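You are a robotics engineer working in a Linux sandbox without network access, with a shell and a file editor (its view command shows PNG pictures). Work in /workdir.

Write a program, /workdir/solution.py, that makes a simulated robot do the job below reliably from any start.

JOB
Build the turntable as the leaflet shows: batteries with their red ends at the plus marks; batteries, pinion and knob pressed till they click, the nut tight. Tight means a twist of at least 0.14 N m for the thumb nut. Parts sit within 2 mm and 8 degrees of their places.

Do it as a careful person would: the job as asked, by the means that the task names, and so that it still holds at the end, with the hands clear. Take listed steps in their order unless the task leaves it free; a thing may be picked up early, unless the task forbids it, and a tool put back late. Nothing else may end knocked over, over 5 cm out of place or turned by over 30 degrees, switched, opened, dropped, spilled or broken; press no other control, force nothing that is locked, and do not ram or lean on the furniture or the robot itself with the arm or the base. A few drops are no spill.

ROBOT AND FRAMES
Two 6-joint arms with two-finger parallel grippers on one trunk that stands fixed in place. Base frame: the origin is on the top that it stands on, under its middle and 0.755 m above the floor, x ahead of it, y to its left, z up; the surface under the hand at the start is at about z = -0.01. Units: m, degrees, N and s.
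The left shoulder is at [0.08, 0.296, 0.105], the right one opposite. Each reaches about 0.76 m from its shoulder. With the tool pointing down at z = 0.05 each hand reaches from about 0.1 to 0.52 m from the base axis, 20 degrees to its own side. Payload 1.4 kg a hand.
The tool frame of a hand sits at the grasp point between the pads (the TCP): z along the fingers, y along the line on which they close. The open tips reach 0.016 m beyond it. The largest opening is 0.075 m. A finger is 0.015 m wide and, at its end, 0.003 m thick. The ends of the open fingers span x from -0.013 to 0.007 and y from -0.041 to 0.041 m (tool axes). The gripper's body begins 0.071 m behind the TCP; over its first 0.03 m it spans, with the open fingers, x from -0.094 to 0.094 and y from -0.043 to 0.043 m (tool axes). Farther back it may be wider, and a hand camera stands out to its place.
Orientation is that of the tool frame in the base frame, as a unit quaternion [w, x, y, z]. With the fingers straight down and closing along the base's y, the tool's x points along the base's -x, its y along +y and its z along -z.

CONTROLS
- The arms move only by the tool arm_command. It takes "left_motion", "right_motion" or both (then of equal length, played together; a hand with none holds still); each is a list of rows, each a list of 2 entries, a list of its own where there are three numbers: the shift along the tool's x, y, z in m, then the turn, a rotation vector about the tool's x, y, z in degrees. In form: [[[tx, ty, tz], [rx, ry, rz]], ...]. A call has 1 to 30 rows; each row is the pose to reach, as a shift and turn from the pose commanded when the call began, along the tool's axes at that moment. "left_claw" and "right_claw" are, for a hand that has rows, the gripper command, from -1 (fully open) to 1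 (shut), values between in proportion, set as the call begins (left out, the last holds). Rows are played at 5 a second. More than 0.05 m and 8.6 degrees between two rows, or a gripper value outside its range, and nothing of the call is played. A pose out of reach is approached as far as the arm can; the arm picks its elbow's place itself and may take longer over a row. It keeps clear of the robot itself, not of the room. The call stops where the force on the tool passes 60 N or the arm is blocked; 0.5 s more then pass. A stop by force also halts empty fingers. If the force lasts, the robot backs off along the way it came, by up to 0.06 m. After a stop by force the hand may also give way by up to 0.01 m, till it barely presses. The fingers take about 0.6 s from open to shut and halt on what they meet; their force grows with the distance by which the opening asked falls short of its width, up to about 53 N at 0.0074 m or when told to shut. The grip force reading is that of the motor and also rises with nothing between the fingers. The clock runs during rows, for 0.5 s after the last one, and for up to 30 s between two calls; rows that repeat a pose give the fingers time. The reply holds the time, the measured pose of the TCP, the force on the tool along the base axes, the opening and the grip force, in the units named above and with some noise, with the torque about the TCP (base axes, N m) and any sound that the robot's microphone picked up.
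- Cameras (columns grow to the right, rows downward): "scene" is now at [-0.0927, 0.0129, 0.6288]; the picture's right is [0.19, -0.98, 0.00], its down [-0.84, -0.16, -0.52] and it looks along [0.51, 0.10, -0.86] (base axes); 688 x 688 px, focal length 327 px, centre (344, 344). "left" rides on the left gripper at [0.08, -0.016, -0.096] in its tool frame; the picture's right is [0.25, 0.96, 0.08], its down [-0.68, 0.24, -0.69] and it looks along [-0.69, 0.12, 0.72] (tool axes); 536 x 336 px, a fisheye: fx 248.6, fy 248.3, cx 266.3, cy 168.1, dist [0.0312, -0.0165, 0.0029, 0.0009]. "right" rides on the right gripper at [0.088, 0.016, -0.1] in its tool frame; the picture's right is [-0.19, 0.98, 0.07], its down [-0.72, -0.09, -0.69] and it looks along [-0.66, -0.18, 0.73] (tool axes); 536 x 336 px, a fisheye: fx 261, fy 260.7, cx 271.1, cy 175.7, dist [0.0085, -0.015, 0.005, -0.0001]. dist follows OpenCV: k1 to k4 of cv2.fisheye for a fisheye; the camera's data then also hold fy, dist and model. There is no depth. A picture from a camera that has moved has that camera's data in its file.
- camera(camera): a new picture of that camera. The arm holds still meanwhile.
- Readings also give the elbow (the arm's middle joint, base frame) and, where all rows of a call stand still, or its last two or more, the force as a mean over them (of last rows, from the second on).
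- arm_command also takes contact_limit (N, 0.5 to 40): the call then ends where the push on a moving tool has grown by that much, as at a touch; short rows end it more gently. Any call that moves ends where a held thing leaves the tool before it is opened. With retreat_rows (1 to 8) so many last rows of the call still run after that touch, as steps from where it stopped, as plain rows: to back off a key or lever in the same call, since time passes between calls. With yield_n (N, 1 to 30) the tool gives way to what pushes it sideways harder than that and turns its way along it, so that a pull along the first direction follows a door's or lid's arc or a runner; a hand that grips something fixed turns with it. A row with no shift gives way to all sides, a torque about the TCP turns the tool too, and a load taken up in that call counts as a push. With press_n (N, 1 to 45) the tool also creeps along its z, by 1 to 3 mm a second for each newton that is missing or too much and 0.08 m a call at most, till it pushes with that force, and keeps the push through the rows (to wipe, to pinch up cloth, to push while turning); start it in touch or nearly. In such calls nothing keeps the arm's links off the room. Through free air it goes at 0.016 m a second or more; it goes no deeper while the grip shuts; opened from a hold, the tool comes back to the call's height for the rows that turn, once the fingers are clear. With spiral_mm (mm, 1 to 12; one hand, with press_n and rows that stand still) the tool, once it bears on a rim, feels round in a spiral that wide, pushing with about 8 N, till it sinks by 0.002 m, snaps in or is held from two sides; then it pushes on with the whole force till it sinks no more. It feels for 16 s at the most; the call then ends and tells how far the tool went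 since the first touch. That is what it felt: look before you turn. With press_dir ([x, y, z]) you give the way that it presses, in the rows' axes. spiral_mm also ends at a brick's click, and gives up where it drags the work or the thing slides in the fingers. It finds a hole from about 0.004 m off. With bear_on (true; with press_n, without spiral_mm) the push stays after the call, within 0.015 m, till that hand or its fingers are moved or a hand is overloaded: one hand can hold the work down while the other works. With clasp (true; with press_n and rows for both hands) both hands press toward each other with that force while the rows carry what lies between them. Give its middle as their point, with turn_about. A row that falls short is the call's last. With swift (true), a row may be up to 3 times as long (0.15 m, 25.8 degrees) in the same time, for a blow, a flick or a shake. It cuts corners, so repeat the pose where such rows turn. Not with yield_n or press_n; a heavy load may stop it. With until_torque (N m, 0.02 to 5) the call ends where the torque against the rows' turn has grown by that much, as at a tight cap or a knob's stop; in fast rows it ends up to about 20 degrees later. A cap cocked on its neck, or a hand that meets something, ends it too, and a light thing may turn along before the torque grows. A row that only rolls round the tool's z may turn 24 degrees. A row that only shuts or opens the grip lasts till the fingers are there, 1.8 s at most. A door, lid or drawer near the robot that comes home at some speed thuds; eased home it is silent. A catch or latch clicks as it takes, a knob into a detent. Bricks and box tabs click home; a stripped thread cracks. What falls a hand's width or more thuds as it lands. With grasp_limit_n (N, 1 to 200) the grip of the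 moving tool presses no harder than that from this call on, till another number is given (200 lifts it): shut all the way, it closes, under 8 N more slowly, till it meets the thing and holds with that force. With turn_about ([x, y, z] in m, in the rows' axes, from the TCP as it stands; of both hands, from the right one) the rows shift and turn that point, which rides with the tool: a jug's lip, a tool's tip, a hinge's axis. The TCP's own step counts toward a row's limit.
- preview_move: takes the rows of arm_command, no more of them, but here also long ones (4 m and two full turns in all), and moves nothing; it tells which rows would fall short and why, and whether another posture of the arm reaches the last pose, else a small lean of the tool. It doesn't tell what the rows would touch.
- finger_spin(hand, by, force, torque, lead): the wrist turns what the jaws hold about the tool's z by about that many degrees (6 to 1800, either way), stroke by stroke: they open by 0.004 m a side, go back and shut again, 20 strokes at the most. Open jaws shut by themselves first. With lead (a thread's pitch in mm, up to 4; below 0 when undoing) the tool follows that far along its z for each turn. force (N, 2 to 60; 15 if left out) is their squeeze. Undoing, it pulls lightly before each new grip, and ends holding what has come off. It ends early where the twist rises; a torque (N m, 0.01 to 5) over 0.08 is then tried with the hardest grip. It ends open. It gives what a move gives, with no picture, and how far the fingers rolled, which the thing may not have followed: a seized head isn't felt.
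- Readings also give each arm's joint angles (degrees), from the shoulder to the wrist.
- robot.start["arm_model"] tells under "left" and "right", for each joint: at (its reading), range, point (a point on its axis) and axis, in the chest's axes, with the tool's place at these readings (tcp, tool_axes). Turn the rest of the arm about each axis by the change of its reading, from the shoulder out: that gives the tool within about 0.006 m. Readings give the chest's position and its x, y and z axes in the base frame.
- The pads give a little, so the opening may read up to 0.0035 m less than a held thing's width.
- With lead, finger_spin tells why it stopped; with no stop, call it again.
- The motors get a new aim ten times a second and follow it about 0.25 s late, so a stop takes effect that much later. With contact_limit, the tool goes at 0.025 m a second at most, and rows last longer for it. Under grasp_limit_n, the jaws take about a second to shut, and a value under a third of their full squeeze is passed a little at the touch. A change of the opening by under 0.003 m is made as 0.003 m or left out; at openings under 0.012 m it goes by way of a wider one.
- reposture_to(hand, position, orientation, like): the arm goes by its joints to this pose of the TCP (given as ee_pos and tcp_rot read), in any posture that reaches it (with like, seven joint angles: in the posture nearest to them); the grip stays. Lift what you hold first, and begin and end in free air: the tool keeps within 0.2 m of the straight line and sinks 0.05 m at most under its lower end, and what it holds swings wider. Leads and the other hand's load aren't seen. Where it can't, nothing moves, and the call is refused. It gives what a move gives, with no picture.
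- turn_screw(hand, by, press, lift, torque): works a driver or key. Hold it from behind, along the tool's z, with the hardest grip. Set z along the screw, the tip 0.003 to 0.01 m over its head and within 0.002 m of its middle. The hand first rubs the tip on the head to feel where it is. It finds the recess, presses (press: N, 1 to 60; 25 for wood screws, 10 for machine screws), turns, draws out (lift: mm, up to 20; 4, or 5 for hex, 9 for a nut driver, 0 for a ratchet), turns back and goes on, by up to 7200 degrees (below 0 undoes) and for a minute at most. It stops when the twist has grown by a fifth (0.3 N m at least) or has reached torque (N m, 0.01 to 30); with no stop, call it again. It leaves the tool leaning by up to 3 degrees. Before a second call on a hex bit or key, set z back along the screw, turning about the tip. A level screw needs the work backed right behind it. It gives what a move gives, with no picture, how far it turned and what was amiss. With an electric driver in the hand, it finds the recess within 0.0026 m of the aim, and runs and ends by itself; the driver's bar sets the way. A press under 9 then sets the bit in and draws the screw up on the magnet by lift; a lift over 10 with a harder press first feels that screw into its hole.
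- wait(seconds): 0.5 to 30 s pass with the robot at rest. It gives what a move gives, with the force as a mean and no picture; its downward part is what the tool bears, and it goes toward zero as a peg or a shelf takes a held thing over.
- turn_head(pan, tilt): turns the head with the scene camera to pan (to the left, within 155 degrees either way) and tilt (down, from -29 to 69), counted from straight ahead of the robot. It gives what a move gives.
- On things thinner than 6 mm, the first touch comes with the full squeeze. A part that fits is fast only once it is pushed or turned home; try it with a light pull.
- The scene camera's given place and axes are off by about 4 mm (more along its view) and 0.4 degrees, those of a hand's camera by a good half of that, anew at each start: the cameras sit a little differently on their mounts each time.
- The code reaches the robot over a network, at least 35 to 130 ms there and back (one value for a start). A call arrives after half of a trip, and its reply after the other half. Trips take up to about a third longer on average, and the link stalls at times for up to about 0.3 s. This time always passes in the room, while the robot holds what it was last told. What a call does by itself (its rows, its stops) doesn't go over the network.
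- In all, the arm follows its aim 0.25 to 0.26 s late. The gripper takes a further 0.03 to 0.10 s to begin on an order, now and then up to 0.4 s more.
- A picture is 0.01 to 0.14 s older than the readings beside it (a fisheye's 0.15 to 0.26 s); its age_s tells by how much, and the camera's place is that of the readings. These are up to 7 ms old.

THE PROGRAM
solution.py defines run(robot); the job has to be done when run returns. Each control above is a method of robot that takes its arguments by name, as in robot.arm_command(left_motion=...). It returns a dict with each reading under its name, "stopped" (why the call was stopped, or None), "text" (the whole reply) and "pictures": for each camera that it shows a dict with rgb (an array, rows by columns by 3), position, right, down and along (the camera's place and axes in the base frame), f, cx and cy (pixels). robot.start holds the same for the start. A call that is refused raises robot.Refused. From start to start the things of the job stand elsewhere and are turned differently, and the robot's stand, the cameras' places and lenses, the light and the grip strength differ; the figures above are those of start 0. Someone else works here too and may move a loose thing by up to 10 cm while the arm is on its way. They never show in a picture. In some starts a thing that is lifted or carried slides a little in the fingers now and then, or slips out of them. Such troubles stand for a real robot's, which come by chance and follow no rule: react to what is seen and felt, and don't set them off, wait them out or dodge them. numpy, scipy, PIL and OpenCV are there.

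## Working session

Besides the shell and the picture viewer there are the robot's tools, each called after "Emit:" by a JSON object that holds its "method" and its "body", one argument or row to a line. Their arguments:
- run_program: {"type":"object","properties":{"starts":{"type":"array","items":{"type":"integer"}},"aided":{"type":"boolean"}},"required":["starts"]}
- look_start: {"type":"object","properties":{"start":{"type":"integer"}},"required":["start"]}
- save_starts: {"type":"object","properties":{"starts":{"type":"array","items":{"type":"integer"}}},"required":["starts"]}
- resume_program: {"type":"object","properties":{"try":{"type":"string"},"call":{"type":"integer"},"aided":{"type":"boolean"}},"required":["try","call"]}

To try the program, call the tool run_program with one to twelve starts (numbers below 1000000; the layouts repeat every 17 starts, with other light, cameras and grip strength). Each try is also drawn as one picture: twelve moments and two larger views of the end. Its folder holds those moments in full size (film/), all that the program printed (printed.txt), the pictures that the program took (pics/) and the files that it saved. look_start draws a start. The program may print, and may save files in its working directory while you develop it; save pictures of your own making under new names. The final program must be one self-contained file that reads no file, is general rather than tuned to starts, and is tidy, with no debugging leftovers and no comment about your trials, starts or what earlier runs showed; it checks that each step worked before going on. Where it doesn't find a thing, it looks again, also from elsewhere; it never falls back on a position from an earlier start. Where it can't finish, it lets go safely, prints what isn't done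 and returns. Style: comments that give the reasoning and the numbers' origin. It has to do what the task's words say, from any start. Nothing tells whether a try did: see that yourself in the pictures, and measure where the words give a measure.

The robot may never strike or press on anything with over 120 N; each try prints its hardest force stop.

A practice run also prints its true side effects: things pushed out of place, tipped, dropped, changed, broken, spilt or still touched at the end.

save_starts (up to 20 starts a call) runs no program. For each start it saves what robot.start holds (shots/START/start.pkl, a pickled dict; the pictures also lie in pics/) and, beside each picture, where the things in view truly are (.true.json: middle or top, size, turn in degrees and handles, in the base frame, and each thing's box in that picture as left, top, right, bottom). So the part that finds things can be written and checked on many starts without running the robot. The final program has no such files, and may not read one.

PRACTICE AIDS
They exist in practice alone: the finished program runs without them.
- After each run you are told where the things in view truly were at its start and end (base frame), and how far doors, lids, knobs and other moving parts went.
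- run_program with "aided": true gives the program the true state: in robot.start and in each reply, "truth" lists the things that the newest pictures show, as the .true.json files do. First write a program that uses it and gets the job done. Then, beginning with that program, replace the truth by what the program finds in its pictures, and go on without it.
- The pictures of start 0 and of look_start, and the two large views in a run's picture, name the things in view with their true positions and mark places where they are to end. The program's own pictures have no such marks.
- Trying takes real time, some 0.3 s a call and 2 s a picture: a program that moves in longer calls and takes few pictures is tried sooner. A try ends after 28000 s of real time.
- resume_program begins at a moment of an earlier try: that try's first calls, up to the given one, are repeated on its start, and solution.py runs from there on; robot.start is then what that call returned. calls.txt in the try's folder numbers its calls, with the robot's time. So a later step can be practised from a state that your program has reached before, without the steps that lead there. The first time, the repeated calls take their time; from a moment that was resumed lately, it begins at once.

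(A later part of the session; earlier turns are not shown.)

View /tmp/a.png

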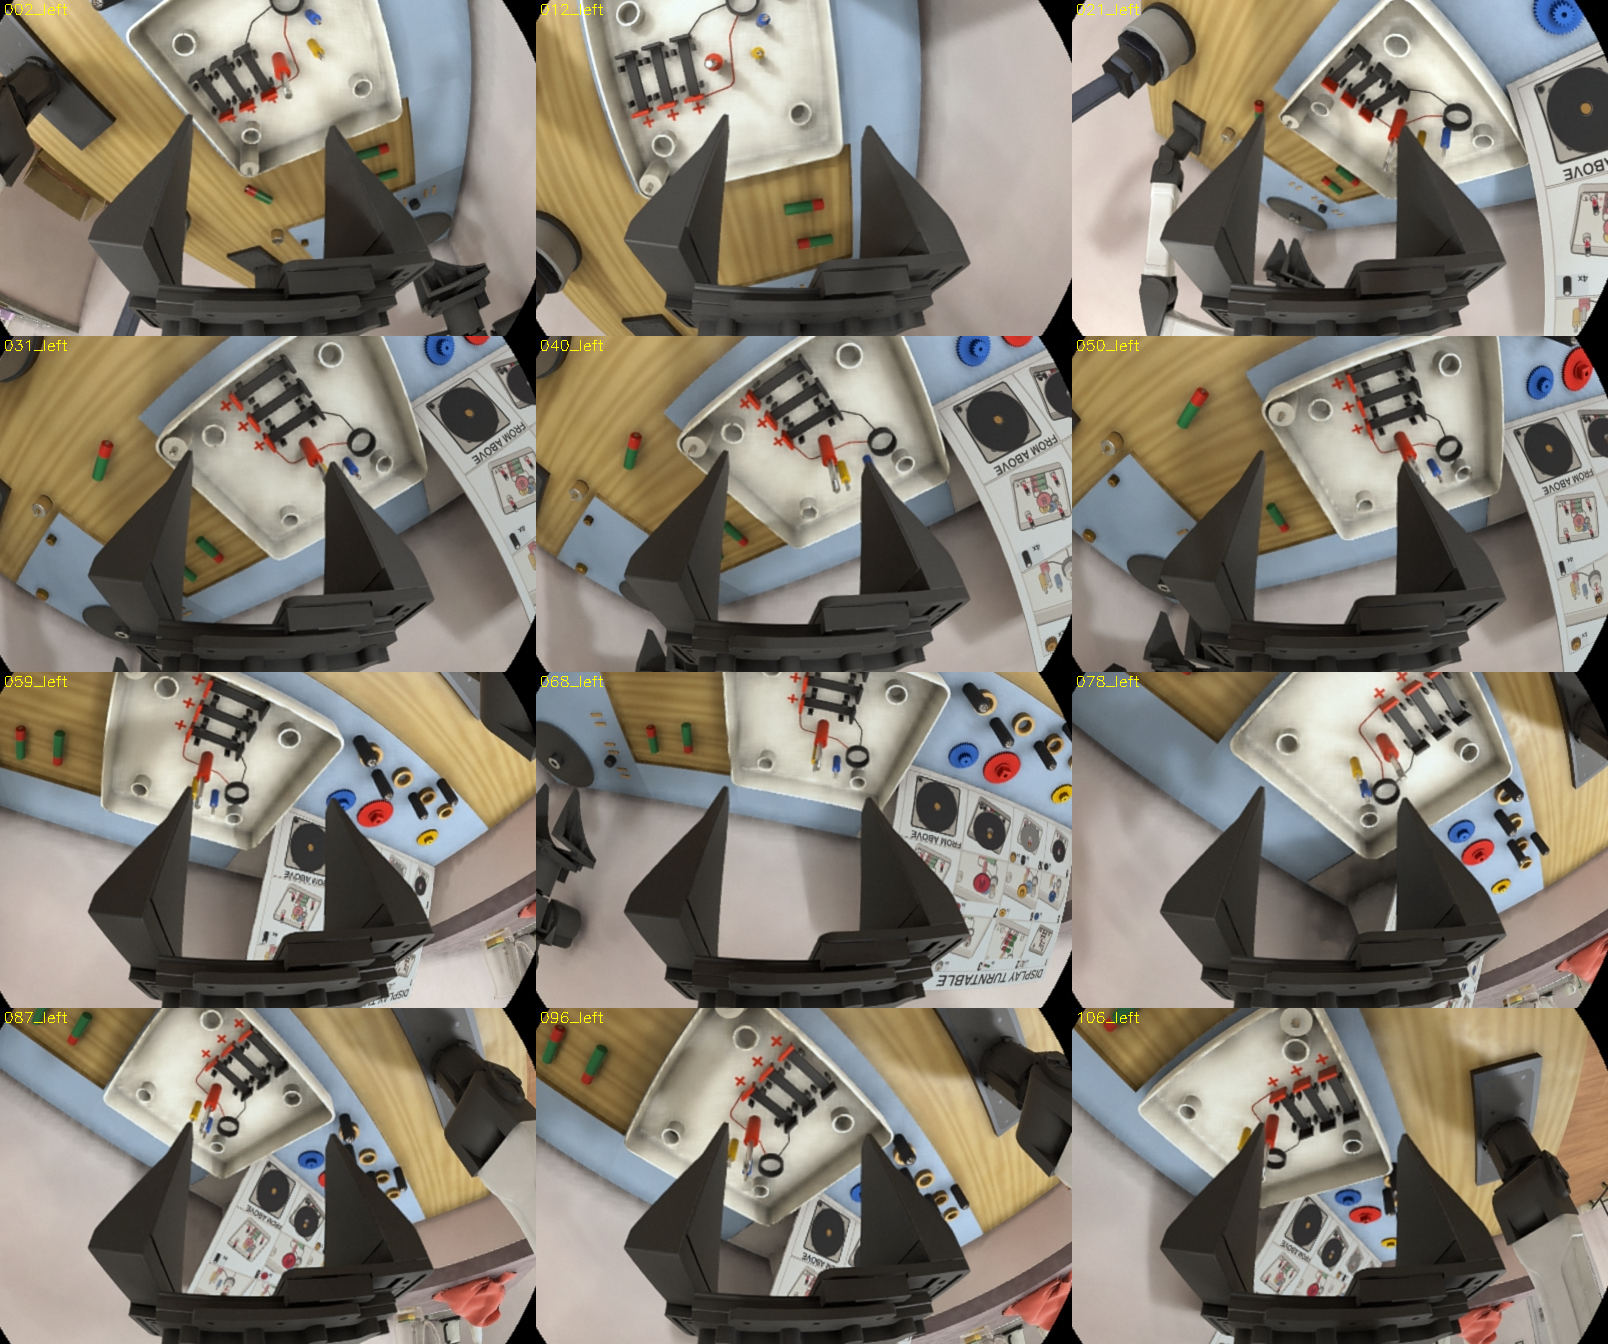

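```bash
cd /workdir; cat > dev/cam0.py <<'EOF'
from core0 import *
class Cam:
    def __init__(s,p):
        s.rgb=p['rgb'];s.t=np.array(p['position'],float);R=np.array([p['right'],p['down'],p['along']]).T
        s.R=Rot.from_matrix(R).as_matrix();s.f=np.array([p['f'],p.get('fy',p['f'])]);s.c=np.array([p['cx'],p['cy']]);s.k=p.get('dist') if p.get('model')=='fisheye' else None
    def pix(s,X):
        if s.k is None: return X[...,:2]/X[...,2:]*s.f+s.c
        r=np.maximum(np.hypot(X[...,0],X[...,1]),1e-12);th=np.arctan2(r,X[...,2]);t2=th*th;k=s.k
        d=th*(1+t2*(k[0]+t2*(k[1]+t2*(k[2]+t2*k[3]))))
        return X[...,:2]*(d/r)[...,None]*s.f+s.c
    def proj(s,P): return s.pix((np.asarray(P)-s.t)@s.R)
    def dirs(s,uv):
        x=(np.asarray(uv,float)-s.c)/s.f
        if s.k is None:
            v=np.concatenate([x,np.ones_like(x[...,:1])],-1);return v/np.linalg.norm(v,axis=-1,keepdims=True)
        d=np.maximum(np.linalg.norm(x,axis=-1),1e-12);th=d.copy();k=s.k
        for _ in range(8):
            t2=th*th;th=d/(1+t2*(k[0]+t2*(k[1]+t2*(k[2]+t2*k[3]))))
        return np.concatenate([x*(np.sin(th)/d)[...,None],np.cos(th)[...,None]],-1)
    def rays(s,uv): return s.dirs(uv)@s.R.T
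    def onz(s,uv,z):
        r=s.rays(uv);return s.t+r*((z-s.t[2])/r[...,2])[...,None]
    def sample(s,P,img=None,interp=cv2.INTER_CUBIC):
        uv=s.proj(P).astype(np.float32);return cv2.remap(s.rgb if img is None else img,uv[...,0],uv[...,1],interp)
def grid(cx,cy,z,half,res):
    n=int(round(2*half/res));a=(np.arange(n)-(n-1)/2)*res
    X,Y=np.meshgrid(cx-a,cy-a,indexing='ij');return np.dstack([X,Y,np.full_like(X,z)])
def save(f,rgb): cv2.imwrite(f,np.clip(rgb,0,255).astype(np.uint8)[...,::-1] if rgb.ndim==3 else np.clip(rgb,0,255).astype(np.uint8))
def handmask(shots):
    a=np.array([s['rgb'].max(2) for s in shots]);m=np.percentile(a,85,axis=0)
    return cv2.dilate((m<np.percentile(m,70)*.62).astype(np.uint8),np.ones((7,7)))>0
EOF
cat > dev/sfm.py <<'EOF'
from cam0 import *
from scipy.optimize import least_squares
from scipy.sparse import lil_matrix
run=sys.argv[1]
S=pickle.load(open(run+'/shots.pkl','rb'));C=[Cam(s) for s in S]
M={k:handmask([s for s in S if s['cam']==k]) for k in('left','right')}
h=[t for s in S for t in s['truth'] if t['name']=='turntable housing'][0];c=np.array(h['centre']);z0=h['foot_top_z'][0]
F=[];sift=cv2.SIFT_create(contrastThreshold=.01)
for s,cam in zip(S,C):
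    G=grid(c[0],c[1],z0+.01,.3,.0007);o=cam.sample(G);m=cam.sample(G,(~M[s['cam']]).astype(np.uint8),cv2.INTER_NEAREST)
    kp,de=sift.detectAndCompute(cv2.cvtColor(o,cv2.COLOR_RGB2GRAY),cv2.erode(m,np.ones((13,13))))
    xy=np.array([k.pt for k in kp]);n=G.shape[0]
    P=np.c_[c[0]-(xy[:,1]-(n-1)/2)*.0007,c[1]-(xy[:,0]-(n-1)/2)*.0007,np.full(len(xy),z0+.01)]
    F.append((cam.proj(P),de,P))
bf=cv2.BFMatcher();pairs=[]
for i in range(len(S)):
    for j in range(i):
        if np.linalg.norm(C[i].t-C[j].t)>.16: continue
        for a,b in bf.knnMatch(F[i][1],F[j][1],k=2):
            if a.distance<.7*b.distance and np.linalg.norm(F[i][2][a.queryIdx]-F[j][2][a.trainIdx])<.06: pairs.append((i,j,*C[i].dirs(F[i][0][a.queryIdx]),*C[j].dirs(F[j][0][a.trainIdx])))
pairs=np.array(pairs);print(len(pairs));pickle.dump(pairs,open(run+'/pairs.pkl','wb'))
EOF
cd dev; time python3 sfm.py ../runs/005_start3
python3 - <<'EOF'
from cam0 import *
S=pickle.load(open('../runs/005_start3/shots.pkl','rb'));C=[Cam(s) for s in S]
ims=[C[i].sample(grid(.313,.152,.002,.13,.0004)) for i in (4,16,44,48)]
save('/tmp/a.png',np.vstack([np.hstack(ims[:2]),np.hstack(ims[2:])]))
EOF
```

```text
44398
real	0m20.895s
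user	0m28.746s
sys	0m1.555s
```

View /tmp/a.png

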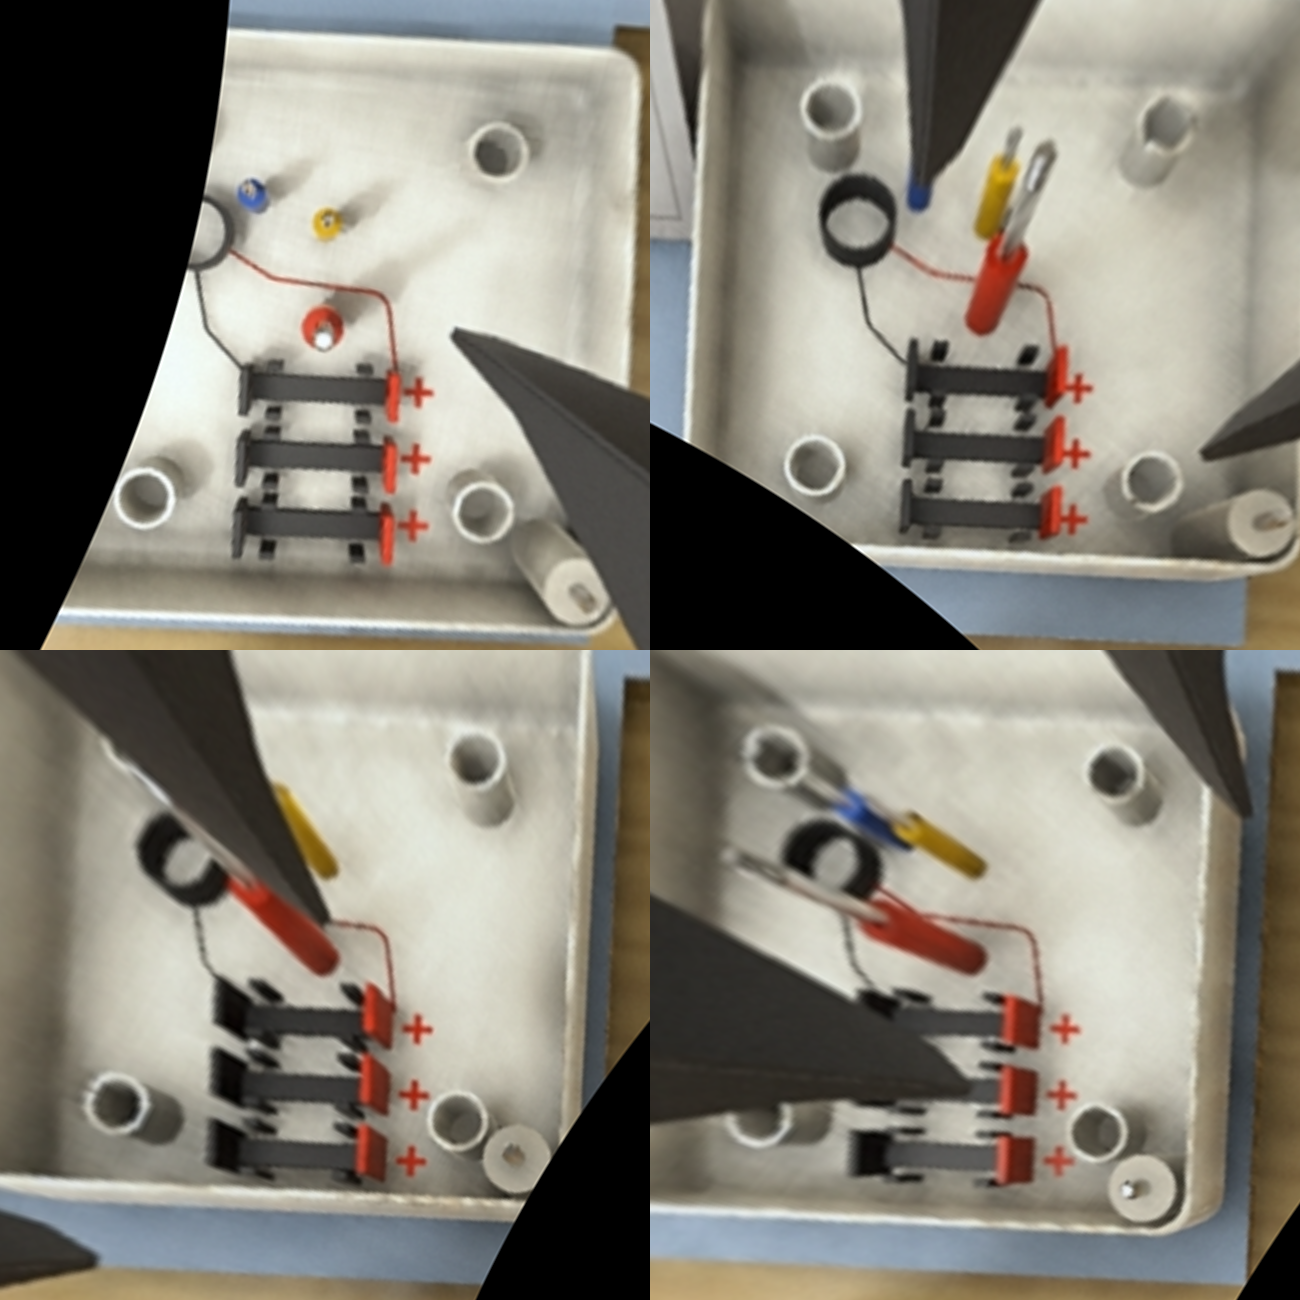

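```bash
cd /workdir/dev; cat > ba.py <<'EOF'
from cam0 import *
import scipy.sparse as sp
run=sys.argv[1]
S=pickle.load(open(run+'/shots.pkl','rb'));C=[Cam(s) for s in S];pairs=pickle.load(open(run+'/pairs.pkl','rb'))
I=pairs[:,0].astype(int);J=pairs[:,1].astype(int);A=pairs[:,2:5];B=pairs[:,5:8];n=len(C)
t0=np.array([c.t for c in C]);R0=np.array([c.R for c in C])
def res(xi,xj):
    a=Rot.from_rotvec(xi[:,3:]).apply(np.einsum('nij,nj->ni',R0[I],A));b=Rot.from_rotvec(xj[:,3:]).apply(np.einsum('nij,nj->ni',R0[J],B))
    d=t0[I]+xi[:,:3]-t0[J]-xj[:,:3]
    na=np.cross(d,a);nb=np.cross(d,b)
    return (na*b).sum(1)/np.sqrt((na**2).sum(1)+(nb**2).sum(1))*255
x=np.zeros((n,6));pw=np.tile([1/.01]*3+[1/.05]*3,n)
for it,sc in enumerate([8,6,4,3,2,2,1,1,.7,.7]+[.5]*15):
    r=res(x[I],x[J]);rows=[];cols=[];vals=[]
    for k in range(6):
        e=np.zeros(6);e[k]=1e-6
        vals+=[(res(x[I]+e,x[J])-r)/1e-6,(res(x[I],x[J]+e)-r)/1e-6];cols+=[I*6+k,J*6+k];rows+=[np.arange(len(r))]*2
    Jm=sp.csr_matrix((np.concatenate(vals),(np.concatenate(rows),np.concatenate(cols))),shape=(len(r),6*n))
    w=1/(1+(r/sc)**2)/sc**2*.3
    H=(Jm.T@sp.diags(w)@Jm).toarray()+np.diag(pw**2);g=Jm.T@(w*r)+pw**2*x.ravel()
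    x-=np.linalg.solve(H,g).reshape(n,6)
print('median',np.median(abs(r)),(abs(r)<1).mean())
out=[]
for i,s in enumerate(S):
    dR=Rot.from_rotvec(x[i,3:]).as_matrix();side=s['cam'];p=np.array(s['read'][side+'_ee_pos']);R=Rot.from_quat(s['read'][side+'_tcp_rot'],scalar_first=True).as_matrix()
    tp=t0[i]+x[i,:3]+dR@(p-t0[i]);q=ik(side,p,R)
    if i%3==0: print(i,side,((I==i)|(J==i))[abs(r)<1].sum(),q.round(0),(rz(-q[0])@(tp-p)*1000).round(1),(rz(-q[0])@np.degrees(x[i,3:])).round(2))
    out.append((t0[i]+x[i,:3],dR@R0[i]))
pickle.dump(out,open(run+'/poses.pkl','wb'))
EOF
time python3 ba.py ../runs/005_start3
```

```text
median 0.37383288260479663 0.6856164692103248
0 left 356 [-37.   1.  97.  83.  -1. -91.] [0.4 3.1 1.6] [ 0.28 -0.14  1.83]
3 left 363 [-47.   9.  86.  85.   0. -73.] [-0.2  2.5  0.4] [0.42 0.21 1.63]
6 left 294 [-34.  24.  76.  80.  -0. -58.] [1.2 4.  4.1] [1.05 0.21 1.49]
9 left 369 [-33.  25.  71.  83.  -0. -47.] [-1.8  3.8 -1.6] [-0.08 -0.48  1.94]
12 left 1596 [-43.  12.  91.  84.   2.  -2.] [-0.2  1.3 -0.8] [ 0.65 -0.33  1.55]
15 left 689 [-23.  18.  82.  80.   1.  -6.] [0.1 2.  1.8] [ 0.2  -0.01  1.38]
18 left 1588 [-37.  11.  84.  86.  -0.  12.] [-0.6  2.3  0.5] [0.39 0.13 1.68]
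21 left 1059 [-38.   5.  95.  69.  11.  20.] [-2.3  0.   0.4] [ 0.08 -0.09  1.13]
24 left 1427 [-33. -11. 106.  80.   8.  51.] [-0.1  1.2  2.9] [-0.33  0.19  1.56]
27 left 1406 [-49.   0.  95.  84.   0.  67.] [-0.4  1.3  0.1] [0.32 0.61 1.73]
30 left 907 [-28.  13.  89.  78.   0.  59.] [-0.3  1.7  1.6] [0.21 0.14 1.56]
33 left 1763 [-35. -12. 107.  85.  -0.  74.] [0.7 1.1 2.6] [0.09 0.29 1.69]
36 left 1733 [-41. -14. 104.  84.   9.  79.] [-0.2 -1.1  1.8] [-0.25  0.27  1.3 ]
39 left 703 [-30.  12.  91.  86.  -7.  91.] [2.  3.  1.7] [0.19 0.11 1.81]
42 left 791 [-36.  -0.  90.  83.   1. 103.] [-0.2 -0.4  0.8] [-0.13  0.37  1.26]
45 left 1113 [-47.   8.  89.  83.   0.  93.] [-0.4  1.9 -0.6] [0.2  0.55 1.75]
48 left 817 [-42.  16.  85.  80.  -0.  86.] [-0.9  2.6 -0.2] [0.06 0.5  1.71]
51 right 683 [ 63.  -9. 114.  40.  -2. -77.] [-1.9 -4.9 -5.8] [ 0.71  1.51 -3.27]
54 right 720 [ 45.  23.  77.  55.  17. -36.] [-1.1 -2.3 -4.9] [ 0.07  2.76 -3.44]
57 right 1143 [ 66.  30.  62.  79.   6. -35.] [-2.6 -4.  -3.8] [-1.56  1.94 -3.43]
60 right 1008 [66. 32. 61. 72. -3.  2.] [-4.1 -5.2 -3.3] [-0.9   1.26 -3.9 ]
63 right 728 [54. 23. 66. 76.  4. 15.] [-2.9 -3.1 -3.7] [-0.53  1.17 -3.5 ]
66 right 126 [33. 18. 77. 84. 33. 51.] [-1.8 -3.5 -3.6] [-1.05  2.56 -2.89]
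69 right 214 [53. 18. 85. 61. 10. 90.] [-4.  -6.1 -5.3] [ 0.08  1.4  -3.65]
real	0m4.690s
user	0m4.614s
sys	0m0.196s
```

```bash
cd /workdir/dev; cat > slices.py <<'EOF'
from cam0 import *
run='../runs/005_start3'
S=pickle.load(open(run+'/shots.pkl','rb'));C=[Cam(s) for s in S]
for c,(t,R) in zip(C,pickle.load(open(run+'/poses.pkl','rb'))): c.t,c.R=t,R
M={k:handmask([s for s in S if s['cam']==k]) for k in('left','right')}
def avg(G):
    a=0;w=0
    for s,c in zip(S,C):
        m=c.sample(G,(~M[s['cam']]).astype(np.float32),cv2.INTER_NEAREST)[...,None];a=a+c.sample(G)*m;w=w+m
    return a/np.maximum(w,1)
ims=[]
for z in (.002,.012,.024,.044):
    i=np.ascontiguousarray(avg(grid(.313,.152,z,.12,.0004)).astype(np.uint8));cv2.putText(i,str(z),(5,20),0,.6,(255,0,0),1);ims.append(i)
save('/tmp/a.png',np.vstack([np.hstack(ims[:2]),np.hstack(ims[2:])]))
EOF
python3 slices.py
```

```text
(no output)
```

View /tmp/a.png

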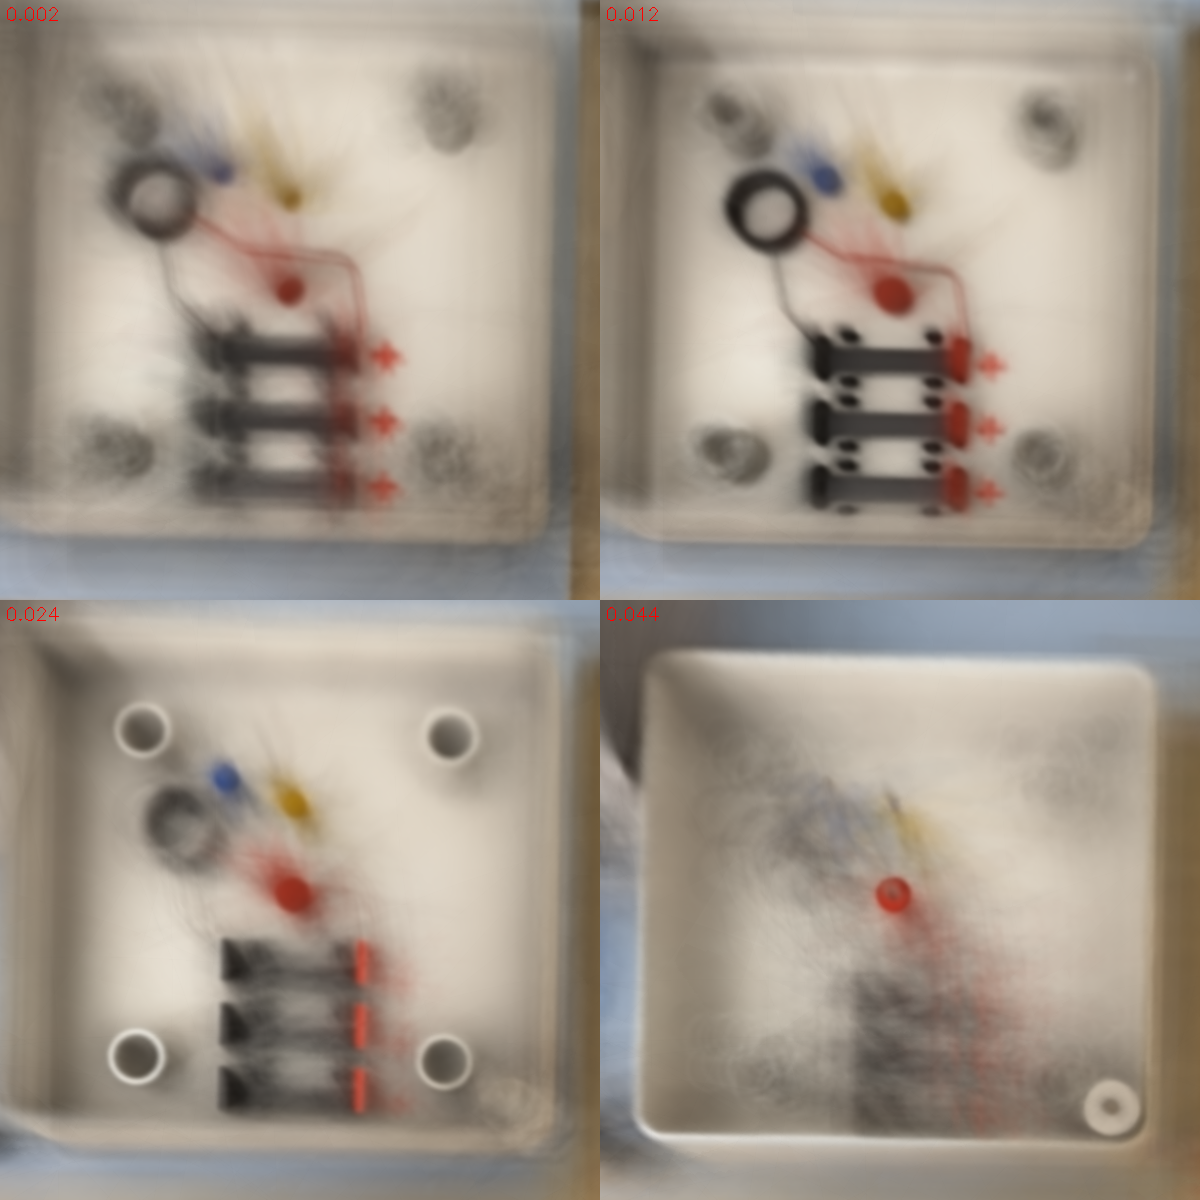

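```bash
mkdir -p /workdir/src; cd /workdir/src; cat > 00_head.py <<'EOF'
"""Builds the display turntable."""
import itertools

import cv2
import numpy as np
from scipy.spatial import ConvexHull
from scipy.spatial.transform import Rotation

cv2.setNumThreads(1)

MM = 0.001
UP = np.array([0.0, 0.0, 1.0])

EOF
cat > 10_geom.py <<'EOF'

# ----------------------------------------------------------------------------
# Poses are 4 x 4 matrices; lengths are in m and angles in degrees.
# ----------------------------------------------------------------------------

def shift(x=0.0, y=0.0, z=0.0):
    pose = np.eye(4)
    pose[:3, 3] = x, y, z
    return pose


def turn(x=0.0, y=0.0, z=0.0):
    """The turn by the rotation vector (x, y, z)."""
    pose = np.eye(4)
    pose[:3, :3] = cv2.Rodrigues(np.radians([x, y, z], dtype=float))[0]
    return pose


def inverse(pose):
    out = np.eye(4)
    out[:3, :3] = pose[:3, :3].T
    out[:3, 3] = -pose[:3, 3] @ pose[:3, :3]
    return out


def apply(pose, points):
    return np.asarray(points) @ pose[:3, :3].T + pose[:3, 3]


def placed(pose, position):
    """The same orientation at another position."""
    out = pose.copy()
    out[:3, 3] = position
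    return out


def nudged(pose, step):
    """The pose shifted by step[:3] (mm) and turned by step[3:], in its own axes."""
    return pose @ placed(turn(*step[3:]), np.asarray(step[:3]) * MM)


def difference(pose, other):
    """The step for nudged() that leads from pose to other."""
    step = inverse(pose) @ other
    return np.r_[step[:3, 3] / MM, Rotation.from_matrix(step[:3, :3]).as_rotvec(degrees=True)]


def length(vectors):
    return np.linalg.norm(vectors, axis=-1)


def unit(vectors):
    return vectors / np.maximum(length(vectors), 1e-12)[..., None]


def heading(vector):
    return np.degrees(np.arctan2(vector[1], vector[0]))


def angle_between(a, b):
    return np.degrees(np.arctan2(length(np.cross(a, b)), np.dot(a, b)))


def wrapped(angle, period=360.0):
    return (angle + period / 2) % period - period / 2


def swing(a, b):
    """The shortest turn that takes direction a to direction b."""
    axis = np.cross(a, b)
    if length(axis) < 1e-9:
        axis = np.cross(a, [0.6, 0.8, 0.0])
    return turn(*unit(axis) * angle_between(a, b))

EOF
cat > 20_solids.py <<'EOF'

# ----------------------------------------------------------------------------
# Solid models: tubes and convex blocks that can be ray-cast and outlined.
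# ----------------------------------------------------------------------------

class Tube:
    """An upright cylinder, hollow if it has a bore. Sizes are given in mm."""

    def __init__(self, radius, bottom, top, colour, at=(0, 0), bore=0, lid=None, outlined=True):
        self.radius, self.bore = radius * MM, bore * MM
        self.bottom, self.top = bottom * MM, top * MM
        self.centre = np.array([at[0], at[1], 0]) * MM
        self.outlined = outlined
        # The light comes from above: walls are dimmer than tops, bores dimmer still.
        colour = np.array(colour, float)
        self.shades = np.array([0.8 * colour, colour if lid is None else lid, 0.55 * colour])

    def cast(self, eye, rays):
        """Distance to the first hit along each ray (inf for none) and the colour there."""
        eye = eye - self.centre
        a = np.maximum(rays[:, 0] ** 2 + rays[:, 1] ** 2, 1e-12)
        b = rays[:, :2] @ eye[:2]
        c = eye[:2] @ eye[:2]
        hits = np.full((3, len(rays)), np.inf)
        for face, radius, root in ((0, self.radius, -1), (2, self.bore, 1)):
            if radius:
                square = b * b - a * (c - radius ** 2)
                t = (root * np.sqrt(np.maximum(square, 0)) - b) / a
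                z = eye[2] + t * rays[:, 2]
                good = (square > 0) & (t > 0) & (z > self.bottom) & (z < self.top)
                hits[face, good] = t[good]
        if not self.bottom < eye[2] < self.top:
            t = (np.clip(eye[2], self.bottom, self.top) - eye[2]) / (rays[:, 2] + 1e-12)
            square = c + t * (2 * b + t * a)
            good = (t > 0) & (square < self.radius ** 2) & (square >= self.bore ** 2)
            hits[1, good] = t[good]
        return hits.min(0), self.shades[hits.argmin(0)]

    def outline(self, eye, spacing):
        """Points and tangents along the rims and the two silhouette lines."""
        points, tangents = [], []
        for radius in filter(None, (self.radius, self.bore)):
            around = np.linspace(0, 2 * np.pi, max(8, int(6.3 * radius / spacing)), endpoint=False)
            ring = np.c_[np.cos(around), np.sin(around), 0 * around]
            for z in (self.bottom, self.top):
                points.append(self.centre + radius * ring + z * UP)
                tangents.append(np.cross(UP, ring))
        toward = (eye - self.centre)[:2]
        if length(toward) > 1.05 * self.radius:
            heights = self.bottom + fractions(self.top - self.bottom, spacing) * (self.top - self.bottom)
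            for side in (-1, 1):
                at = np.arctan2(toward[1], toward[0]) + side * np.arccos(self.radius / length(toward))
                foot = self.centre + self.radius * np.array([np.cos(at), np.sin(at), 0])
                points.append(foot + heights[:, None] * UP)
                tangents.append(np.tile(UP, (len(heights), 1)))
        return np.vstack(points), np.vstack(tangents)


class Block:
    """The convex hull of some corners, given in mm."""

    def __init__(self, corners, colour, outlined=True):
        self.corners = np.array(corners, float) * MM
        self.outlined = outlined
        hull = ConvexHull(self.corners)
        self.planes = np.unique(hull.equations.round(7), axis=0)
        self.shades = np.outer(np.where(self.planes[:, 2] > 0.9, 1.0, 0.8), colour)
        # Creases of under 20 degrees make no edge in a picture.
        self.edges = {tuple(sorted(set(hull.simplices[i]) & set(hull.simplices[j])))
                      for i, others in enumerate(hull.neighbors) for j in others
                      if hull.equations[i, :3] @ hull.equations[j, :3] < 0.94}

    def cast(self, eye, rays):
        rate = rays @ self.planes[:, :3].T + 1e-12
        t = -(self.planes[:, :3] @ eye + self.planes[:, 3]) / rate
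        entries = np.where(rate < 0, t, -np.inf)
        enter, leave = entries.max(1), np.where(rate > 0, t, np.inf).min(1)
        return np.where((enter < leave) & (enter > 0), enter, np.inf), self.shades[entries.argmax(1)]

    def outline(self, eye, spacing):
        points, tangents = [], []
        for i, j in sorted(self.edges):
            along = self.corners[j] - self.corners[i]
            points.append(self.corners[i] + fractions(length(along), spacing)[:, None] * along)
            tangents.append(np.tile(unit(along), (len(points[-1]), 1)))
        return np.vstack(points), np.vstack(tangents)


def fractions(span, spacing):
    count = max(1, int(span / spacing))
    return (np.arange(count) + 0.5) / count


def box(xs, ys, zs, colour, outlined=True):
    return Block(list(itertools.product(xs, ys, zs)), colour, outlined)


def cast_rays(bodies, eye, rays):
    """Distance and colour (nan for none) of the first hit on a list of (solids, pose)."""
    depth, colours = np.full(len(rays), np.inf), np.full((len(rays), 3), np.nan)
    for solids, pose in bodies:
        local_eye, local_rays = apply(inverse(pose), eye), rays @ pose[:3, :3]
        for solid in solids:
            distance, colour = solid.cast(local_eye, local_rays)
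            nearer = distance < depth
            depth[nearer], colours[nearer] = distance[nearer], colour[nearer]
    return depth, colours

EOF
cat > 30_picture.py <<'EOF'

# ----------------------------------------------------------------------------
# Pictures, and fitting a solid model to the edges in them.
# ----------------------------------------------------------------------------

class Picture:
    """A hand camera's picture with its lens. All geometry is in the camera's frame."""

    def __init__(self, data, gains=(1.0, 1.0, 1.0)):
        self.rgb = (data["rgb"] * (np.asarray(gains) / 255)).astype(np.float32)
        self.smooth = cv2.GaussianBlur(self.rgb, (0, 0), 0.7)
        self.focal = np.array([data["f"], data["fy"]])
        self.centre = np.array([data["cx"], data["cy"]])
        self.dist = np.r_[np.asarray(data["dist"])[::-1], 1.0]
        self.size = np.array(self.rgb.shape[1::-1])

    def pixels(self, points):
        off_axis = np.maximum(np.hypot(points[..., 0], points[..., 1]), 1e-12)
        angle = np.arctan2(off_axis, points[..., 2])
        scale = angle * np.polyval(self.dist, angle * angle) / off_axis
        return points[..., :2] * scale[..., None] * self.focal + self.centre

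    def rays(self, pixels):
        flat = (pixels - self.centre) / self.focal
        angle = radius = np.maximum(length(flat), 1e-12)
        for _ in range(5):
            angle = radius / np.polyval(self.dist, angle * angle)
        return np.concatenate([flat * (np.sin(angle) / radius)[..., None], np.cos(angle)[..., None]], -1)

    def shows(self, pixels, margin=4):
        """Whether pixels lie in the frame and in the lens's image circle (radius 275 px)."""
        return (((pixels > margin) & (pixels < self.size - 1 - margin)).all(-1)
                & (length(pixels - self.centre) < 265 - margin))

    def sample(self, pixels, image=None):
        """The image at a two-dimensional array of pixels."""
        return cv2.remap(self.smooth if image is None else image, pixels.astype(np.float32), None,
                         cv2.INTER_CUBIC, borderMode=cv2.BORDER_REPLICATE)


class Outline:
    """The visible edges of a body in a picture, with the colours expected on either side."""

    def __init__(self, picture, solids, pose, others=(), step_px=3.0):
        self.picture = picture
        eye = inverse(pose)[:3, 3]
        spacing = step_px * length(eye) / picture.focal[0]
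        parts = [(*solid.outline(eye, spacing), i) for i, solid in enumerate(solids) if solid.outlined]
        points, tangents = (np.vstack([part[k] for part in parts]) for k in (0, 1))
        owners = np.concatenate([np.full(len(part[0]), part[2]) for part in parts])
        pixels = picture.pixels(apply(pose, points))
        along = picture.pixels(apply(pose, points + 0.1 * MM * tangents)) - pixels
        normals = unit(along)[:, ::-1] * [1, -1]
        keep = picture.shows(pixels)
        points, pixels, normals, owners = points[keep], pixels[keep], normals[keep], owners[keep]

        # Rays just beside the edge tell whether it is hidden. Rays 2.2 px off tell
        # whether another edge lies so near that the blur would merge the two.
        offsets = np.array([-2.2, -0.2, 0.2, 2.2])
        rays = picture.rays(pixels + offsets[:, None, None] * normals)
        depth, colours = cast_rays([(solids, pose), *others], np.zeros(3), rays.reshape(-1, 3))
        depth, colours = depth.reshape(4, -1), colours.reshape(4, -1, 3)
        behind = np.minimum(depth[1], depth[2]) - length(apply(pose, points))
        known = np.nan_to_num(colours, nan=5.0)
        contrast = length(known[2] - known[1])
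        clutter = np.maximum(length(known[0] - known[1]), length(known[3] - known[2]))
        keep = (behind > -3 * MM) & (contrast > 0.15) & (clutter < 0.4 * np.minimum(contrast, 0.7))
        self.points, self.pixels, self.normals = points[keep], pixels[keep], normals[keep]
        self.owners = owners[keep]
        self.before, self.after = colours[1, keep], colours[2, keep]

    def strengths(self, reach):
        """How strongly the colour changes as expected, every half pixel along each normal."""
        offsets = np.arange(-reach - 2, reach + 2.25, 0.5)
        strip = self.picture.sample(self.pixels[:, None] + offsets[:, None] * self.normals[:, None])
        # Where the model doesn't know the background, the picture supplies it.
        before = np.where(np.isnan(self.before[:, None]), strip[:, :-8], self.before[:, None])
        after = np.where(np.isnan(self.after[:, None]), strip[:, 8:], self.after[:, None])
        slope = strip[:, 5:-3] - strip[:, 3:-5]
        agreement = (unit(slope) * unit(after - before)).sum(-1)
        return offsets[4:-4], length(slope) * np.clip(0.5 + agreement, 0, 1)

    def matches(self, reach):
        """The three strongest edges across each point: their offsets in px and strengths."""
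        offsets, strength = self.strengths(reach)
        left, middle, right = strength[:, :-2], strength[:, 1:-1], strength[:, 2:]
        peaks = np.where((middle > left) & (middle >= right), middle, 0)
        fine = offsets[1:-1] + 0.25 * (right - left) / np.maximum(2 * middle - left - right, 1e-6)
        best = np.argsort(-peaks, axis=1)[:, :3]
        return np.take_along_axis(fine, best, 1), np.take_along_axis(peaks, best, 1)

    def moves(self, pose):
        """How far each point lies along its normal when the body has this pose (px)."""
        return ((self.picture.pixels(apply(pose, self.points)) - self.pixels) * self.normals).sum(1)

    def jacobian(self, pose):
        here = self.moves(pose)
        return np.array([(self.moves(nudged(pose, 0.01 * axis)) - here) / 0.01 for axis in np.eye(6)]).T


class Fit:
    """A body's pose in the camera's frame, fitted to the edges of one picture.

    spread is how far the guess may be off (mm and degrees, as in nudged). support is
    the share of the outline that lies on an edge, and weight the inverse covariance
    of the pose by the picture alone.
    """

    def __init__(self, picture, solids, guess, spread, others=(), reaches=(8, 4, 2.5), start=None):
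        self.pose = guess if start is None else start
        self.support, self.count, self.weight = 0.0, 0, np.zeros((6, 6))
        prior = np.diag(np.asarray(spread, float) ** -2)
        for reach in reaches:
            outline = Outline(picture, solids, self.pose, others)
            if len(outline.points) < 8:
                self.support = 0.0
                return
            found, strength = outline.matches(reach)
            # Slopes under 0.015 a pixel are grain; from 0.06 on an edge counts in full.
            trust = np.clip((strength - 0.015) / 0.045, 0, 1) * strength / (strength[:, :1] + 1e-6)
            jacobian = outline.jacobian(self.pose)
            rows = np.arange(len(found))
            for scale in np.geomspace(reach / 2, max(0.5, reach / 6), 5):
                errors = found - outline.moves(self.pose)[:, None]
                likely = trust / (1 + (errors / scale) ** 2) ** 2
                error, weight = errors[rows, likely.argmax(1)], likely.max(1)
                # Neighbouring points err together, so each counts as if 2 * scale px off.
                weighted = jacobian.T * weight / (2 * scale) ** 2
                self.weight = weighted @ jacobian
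                pull = weighted @ error + prior @ difference(self.pose, guess)
                self.pose = nudged(self.pose, np.linalg.solve(self.weight + prior, pull))
            on_edge = (abs(found - outline.moves(self.pose)[:, None]) < 1.0) & (trust > 0.15)
            self.count, self.support = len(found), on_edge.any(1).mean()

EOF
cd ../dev; cat > lib.py <<'EOF'
# dev access to the sources as one namespace
import glob,os,sys,pickle,time,json
os.environ.setdefault('OPENBLAS_NUM_THREADS','1')
for _f in sorted(glob.glob('/workdir/src/*.py')): exec(compile(open(_f).read(),_f,'exec'))
np.set_printoptions(precision=2,suppress=True,linewidth=200)
def campose(s): 
    T=np.eye(4);T[:3,:3]=Rotation.from_matrix(np.array([s['right'],s['down'],s['along']]).T).as_matrix();T[:3,3]=s['position'];return T
def readpose(d,side):
    T=np.eye(4);T[:3,:3]=Rotation.from_quat(d[side+'_tcp_rot'],scalar_first=True).as_matrix();T[:3,3]=d[side+'_ee_pos'];return T
def save(f,rgb):
    if rgb.dtype!=np.uint8: rgb=np.clip(rgb*255,0,255).astype(np.uint8)
    cv2.imwrite(f,rgb[...,::-1] if rgb.ndim==3 else rgb)
def draw(pic,items,size=420,pad=14,box=None,text=None,both=False):
    """items: list of pixel arrays"""
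    allp=np.vstack(items) if box is None else np.array(box,float)
    if not len(allp): allp=np.array([[0,0],[536,336]])
    c=(allp.min(0)+allp.max(0))/2;h=(allp.max(0)-allp.min(0)).max()/2+pad;k=size/(2*h)
    M=np.array([[k,0,size/2-k*c[0]],[0,k,size/2-k*c[1]]])
    im=np.clip(cv2.warpAffine(pic.rgb,M,(size,size),flags=cv2.INTER_CUBIC)*255,0,255).astype(np.uint8);raw=im.copy()
    for px,col in zip(items,[(0,255,0),(255,0,255),(0,255,255),(255,255,0)]*9):
        for p in px: cv2.circle(im,tuple(((p*k+M[:,2])*16).astype(int).tolist()),14,col,-1,cv2.LINE_AA,4)
    if text: cv2.putText(im,text,(3,14),0,.45,(255,255,0),1)
    return np.hstack([raw,im]) if both else im
def tile(ims,cols):
    ims=list(ims)
    while len(ims)%cols: ims.append(np.zeros_like(ims[0]))
    return np.vstack([np.hstack(ims[k:k+cols]) for k in range(0,len(ims),cols)])
EOF
cat > geo.py <<'EOF'
# joint fit of model dimensions and poses
from lib import *
def remap_points(s0,s1,pts,owners):
    out=pts.copy()
    for i,(a,b) in enumerate(zip(s0,s1)):
        m=owners==i
        if not m.any(): continue
        p=pts[m]
        if isinstance(a,Tube):
            d=p-a.centre;r=np.hypot(d[:,0],d[:,1]);r1=np.where(abs(r-a.radius)<1e-7,b.radius,b.bore)
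            out[m]=b.centre+np.c_[d[:,:2]*(r1/r)[:,None],b.bottom+(d[:,2]-a.bottom)/(a.top-a.bottom)*(b.top-b.bottom)]
        elif not np.array_equal(a.corners,b.corners):
            best=np.full(len(p),9.);o=p.copy()
            for u,v in a.edges:
                e=a.corners[v]-a.corners[u];t=(p-a.corners[u])@e/(e@e);d=length(a.corners[u]+t[:,None]*e-p);k=(d<best)&(t>0)&(t<1)
                o[k]=(b.corners[u]+t[:,None]*(b.corners[v]-b.corners[u]))[k];best[k]=d[k]
            out[m]=o
    return out
def refine(make,P,free,obs,sig=3,reach=3,scale=.7):
    """obs: list of (picture,pose,others,spread,guess)"""
    s0=make(P);alts=[make({**P,k:P[k]+.02}) for k in free];H=np.eye(len(free))/sig**2;g=np.zeros(len(free))
    for pic,pose,others,spread,guess in obs:
        o=Outline(pic,s0,pose,others)
        if len(o.points)<10: continue
        f,st=o.matches(reach);tr=np.clip((st-.015)/.045,0,1)*st/(st[:,:1]+1e-6)
        l=tr/(1+(f/scale)**2)**2;e=f[np.arange(len(f)),l.argmax(1)];w=l.max(1)
        A=o.jacobian(pose);B=np.array([((pic.pixels(apply(pose,remap_points(s0,a,o.points,o.owners)))-o.pixels)*o.normals).sum(1)/.02 for a in alts]).T
        pr=np.diag(np.array(spread,float)**-2)
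        AA=np.linalg.inv(A.T*w@A+pr);BA=B.T*w@A
        H+=B.T*w@B-BA@AA@BA.T;g+=B.T*w@e-BA@AA@(A.T*w@e+pr@difference(pose,guess))
    d=np.linalg.solve(H,g)
    return {**P,**{k:P[k]+x for k,x in zip(free,d)}},np.sqrt(np.diag(np.linalg.inv(H)))
EOF
cat > fith.py <<'EOF'
from geo import *
WHITE=(.8,.8,.8);BLACK=(.15,.15,.16);RED=(.72,.17,.12);YELLOW=(.75,.58,.08);BLUE=(.15,.3,.68);STEEL=(.55,.55,.55)
P=dict(sx=65.5,sy=61.5,sr=11,sb=8.5,sz=25,fl=3,mx=33.8,my=50.9,mr=15,mb=12.5,mz=15,bx=47.1,by=27.9,br=4.5,bz=30,yx=37.2,yy=.3,yr=5,yz=37,rr=6.5,rz=45,
 kx=-82.7,ky=-88.8,kr=11,kz=45,wx=100,wy=105,wt=3,wz=45,c1=-26,cp=26,py0=25.7,py1=28.7,pw=9,pz=24,sw=5,stz=10,cy0=14,cy1=20,cx0=7.5,cx1=10,cz=19,plus=37,pl=5.5,pt=1.2,pin=2,bpz=42,ypz=49,spr=3,spz=86)
def make(P):
    g=type('P',(),P);f=g.fl
    s=[box((-g.wx,g.wx),(-g.wy,g.wy),(0,f),WHITE,False)]
    for k in(-1,1):
        s+=[box((k*g.wx,k*(g.wx-g.wt)),(-g.wy+10,g.wy-10),(0,g.wz),WHITE),box((-g.wx+10,g.wx-10),(k*g.wy,k*(g.wy-g.wt)),(0,g.wz),WHITE)]
        s+=[Tube(g.sr,f,g.sz,WHITE,(k*g.sx,j*g.sy),g.sb) for j in(-1,1)]
    s+=[Tube(g.mr,f,g.mz,BLACK,(g.mx,g.my),g.mb),Tube(g.br,f,g.bz,BLUE,(g.bx,g.by)),Tube(g.yr,f,g.yz,YELLOW,(g.yx,g.yy)),Tube(g.rr,f,g.rz,RED),Tube(g.kr,f,g.kz,WHITE,(g.kx,g.ky))]
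    s+=[Tube(g.pin,g.bz,g.bpz,STEEL,(g.bx,g.by),outlined=False),Tube(g.pin,g.yz,g.ypz,STEEL,(g.yx,g.yy),outlined=False),Tube(g.spr,g.rz,g.spz,STEEL,outlined=False)]
    for i in range(3):
        x=g.c1-i*g.cp
        s+=[box((x-g.pw,x+g.pw),(g.py0,g.py1),(f,g.pz),BLACK),box((x-g.pw,x+g.pw),(-g.py0,-g.py1),(f,g.pz),RED),box((x-g.sw,x+g.sw),(-g.py0,g.py0),(f,g.stz),BLACK)]
        s+=[box((x+a*g.cx0,x+a*g.cx1),(b*g.cy0,b*g.cy1),(f,g.cz),BLACK) for a in(-1,1) for b in(-1,1)]
        s+=[box((x-g.pl,x+g.pl),(-g.plus-g.pt,-g.plus+g.pt),(f,f+.3),RED),box((x-g.pt,x+g.pt),(-g.plus-g.pl,-g.plus+g.pl),(f,f+.3),RED)]
    return s
def fingers(w):
    return [Block([(x,k*(w/2+y),z) for x,y,z in [(-5,-1,18),(5,-1,18),(-5,5,18),(5,5,18),(10,-1,-70),(8,22,-70),(-60,-1,-70),(-60,22,-70)]],BLACK,False) for k in(-1,1)]+[box((-94,6),(-48,48),(-100,-68),BLACK,False)]
if __name__=='__main__':
    run='../runs/005_start3'
    S=pickle.load(open(run+'/shots.pkl','rb'));poses=pickle.load(open(run+'/poses.pkl','rb'))
    H=shift(.3147,.1547,-.001)@turn(z=-1.1);obs=[]
    for s,(t,R) in zip(S,poses):
        T=np.eye(4);T[:3,:3]=R;T[:3,3]=t
        obs.append([Picture(s),inverse(T)@H,[(fingers(75),inverse(campose(s))@readpose(s['read'],s['cam']))],[20]*3+[8]*3,inverse(T)@H])
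    free=[k for k in P if k not in('wx','wy','fl','pin','bpz','ypz','spr','spz')]
    for it in range(8):
        t=time.time();sup=[];m=make(P)
        for o in obs:
            f=Fit(o[0],m,o[1],o[3],o[2],reaches=(4,));o[1]=o[4]=f.pose;sup.append(f.support)
        P,sd=refine(make,P,free,obs,reach=4,scale=2 if it<4 else 1)
        print(time.time()-t,np.mean(sup),np.min(sup))
    print({k:round(float(v),2) for k,v in P.items()})
    pickle.dump((P,[o[1] for o in obs]),open('housing.pkl','wb'))
    save('/tmp/a.png',tile([draw(obs[i][0],[Outline(obs[i][0],make(P),obs[i][1],obs[i][2]).pixels],size=700,pad=0) for i in(4,16,44,60)],2))
EOF
time python3 fith.py
```

```text
10.363455295562744 0.6201190018642879 0.41807044410413474
9.951977491378784 0.7680346176690735 0.5857605177993528
9.823808431625366 0.8908918537679373 0.7808441558441559
9.930066347122192 0.9070596608805709 0.815
9.93143343925476 0.9082964845759184 0.8181818181818182
9.656980276107788 0.9076630586926568 0.8187808896210873
9.892180919647217 0.9075853516682598 0.8151815181518152
10.14678430557251 0.9076232251732465 0.8171334431630972
{'sx': 66.05, 'sy': 62.02, 'sr': 11.0, 'sb': 8.65, 'sz': 18.23, 'fl': 3.0, 'mx': 32.61, 'my': 50.61, 'mr': 14.92, 'mb': 12.44, 'mz': 11.5, 'bx': 46.14, 'by': 27.23, 'br': 4.71, 'bz': 25.31, 'yx': 36.17, 'yy': -0.12, 'yr': 4.7, 'yz': 31.96, 'rr': 6.66, 'rz': 41.44, 'kx': -84.11, 'ky': -89.11, 'kr': 11.08, 'kz': 38.69, 'wx': 100.0, 'wy': 105.0, 'wt': 2.87, 'wz': 36.54, 'c1': -25.95, 'cp': 26.08, 'py0': 26.06, 'py1': 29.26, 'pw': 8.58, 'pz': 18.1, 'sw': 5.02, 'stz': 5.92, 'cy0': 14.29, 'cy1': 19.83, 'cx0': 7.91, 'cx1': 10.46, 'cz': 13.76, 'plus': 39.14, 'pl': 5.76, 'pt': 1.4, 'pin': 2.0, 'bpz': 42.0, 'ypz': 49.0, 'spr': 3.0, 'spz': 86.0}
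real	1m20.992s
user	1m20.434s
sys	0m0.480s
```

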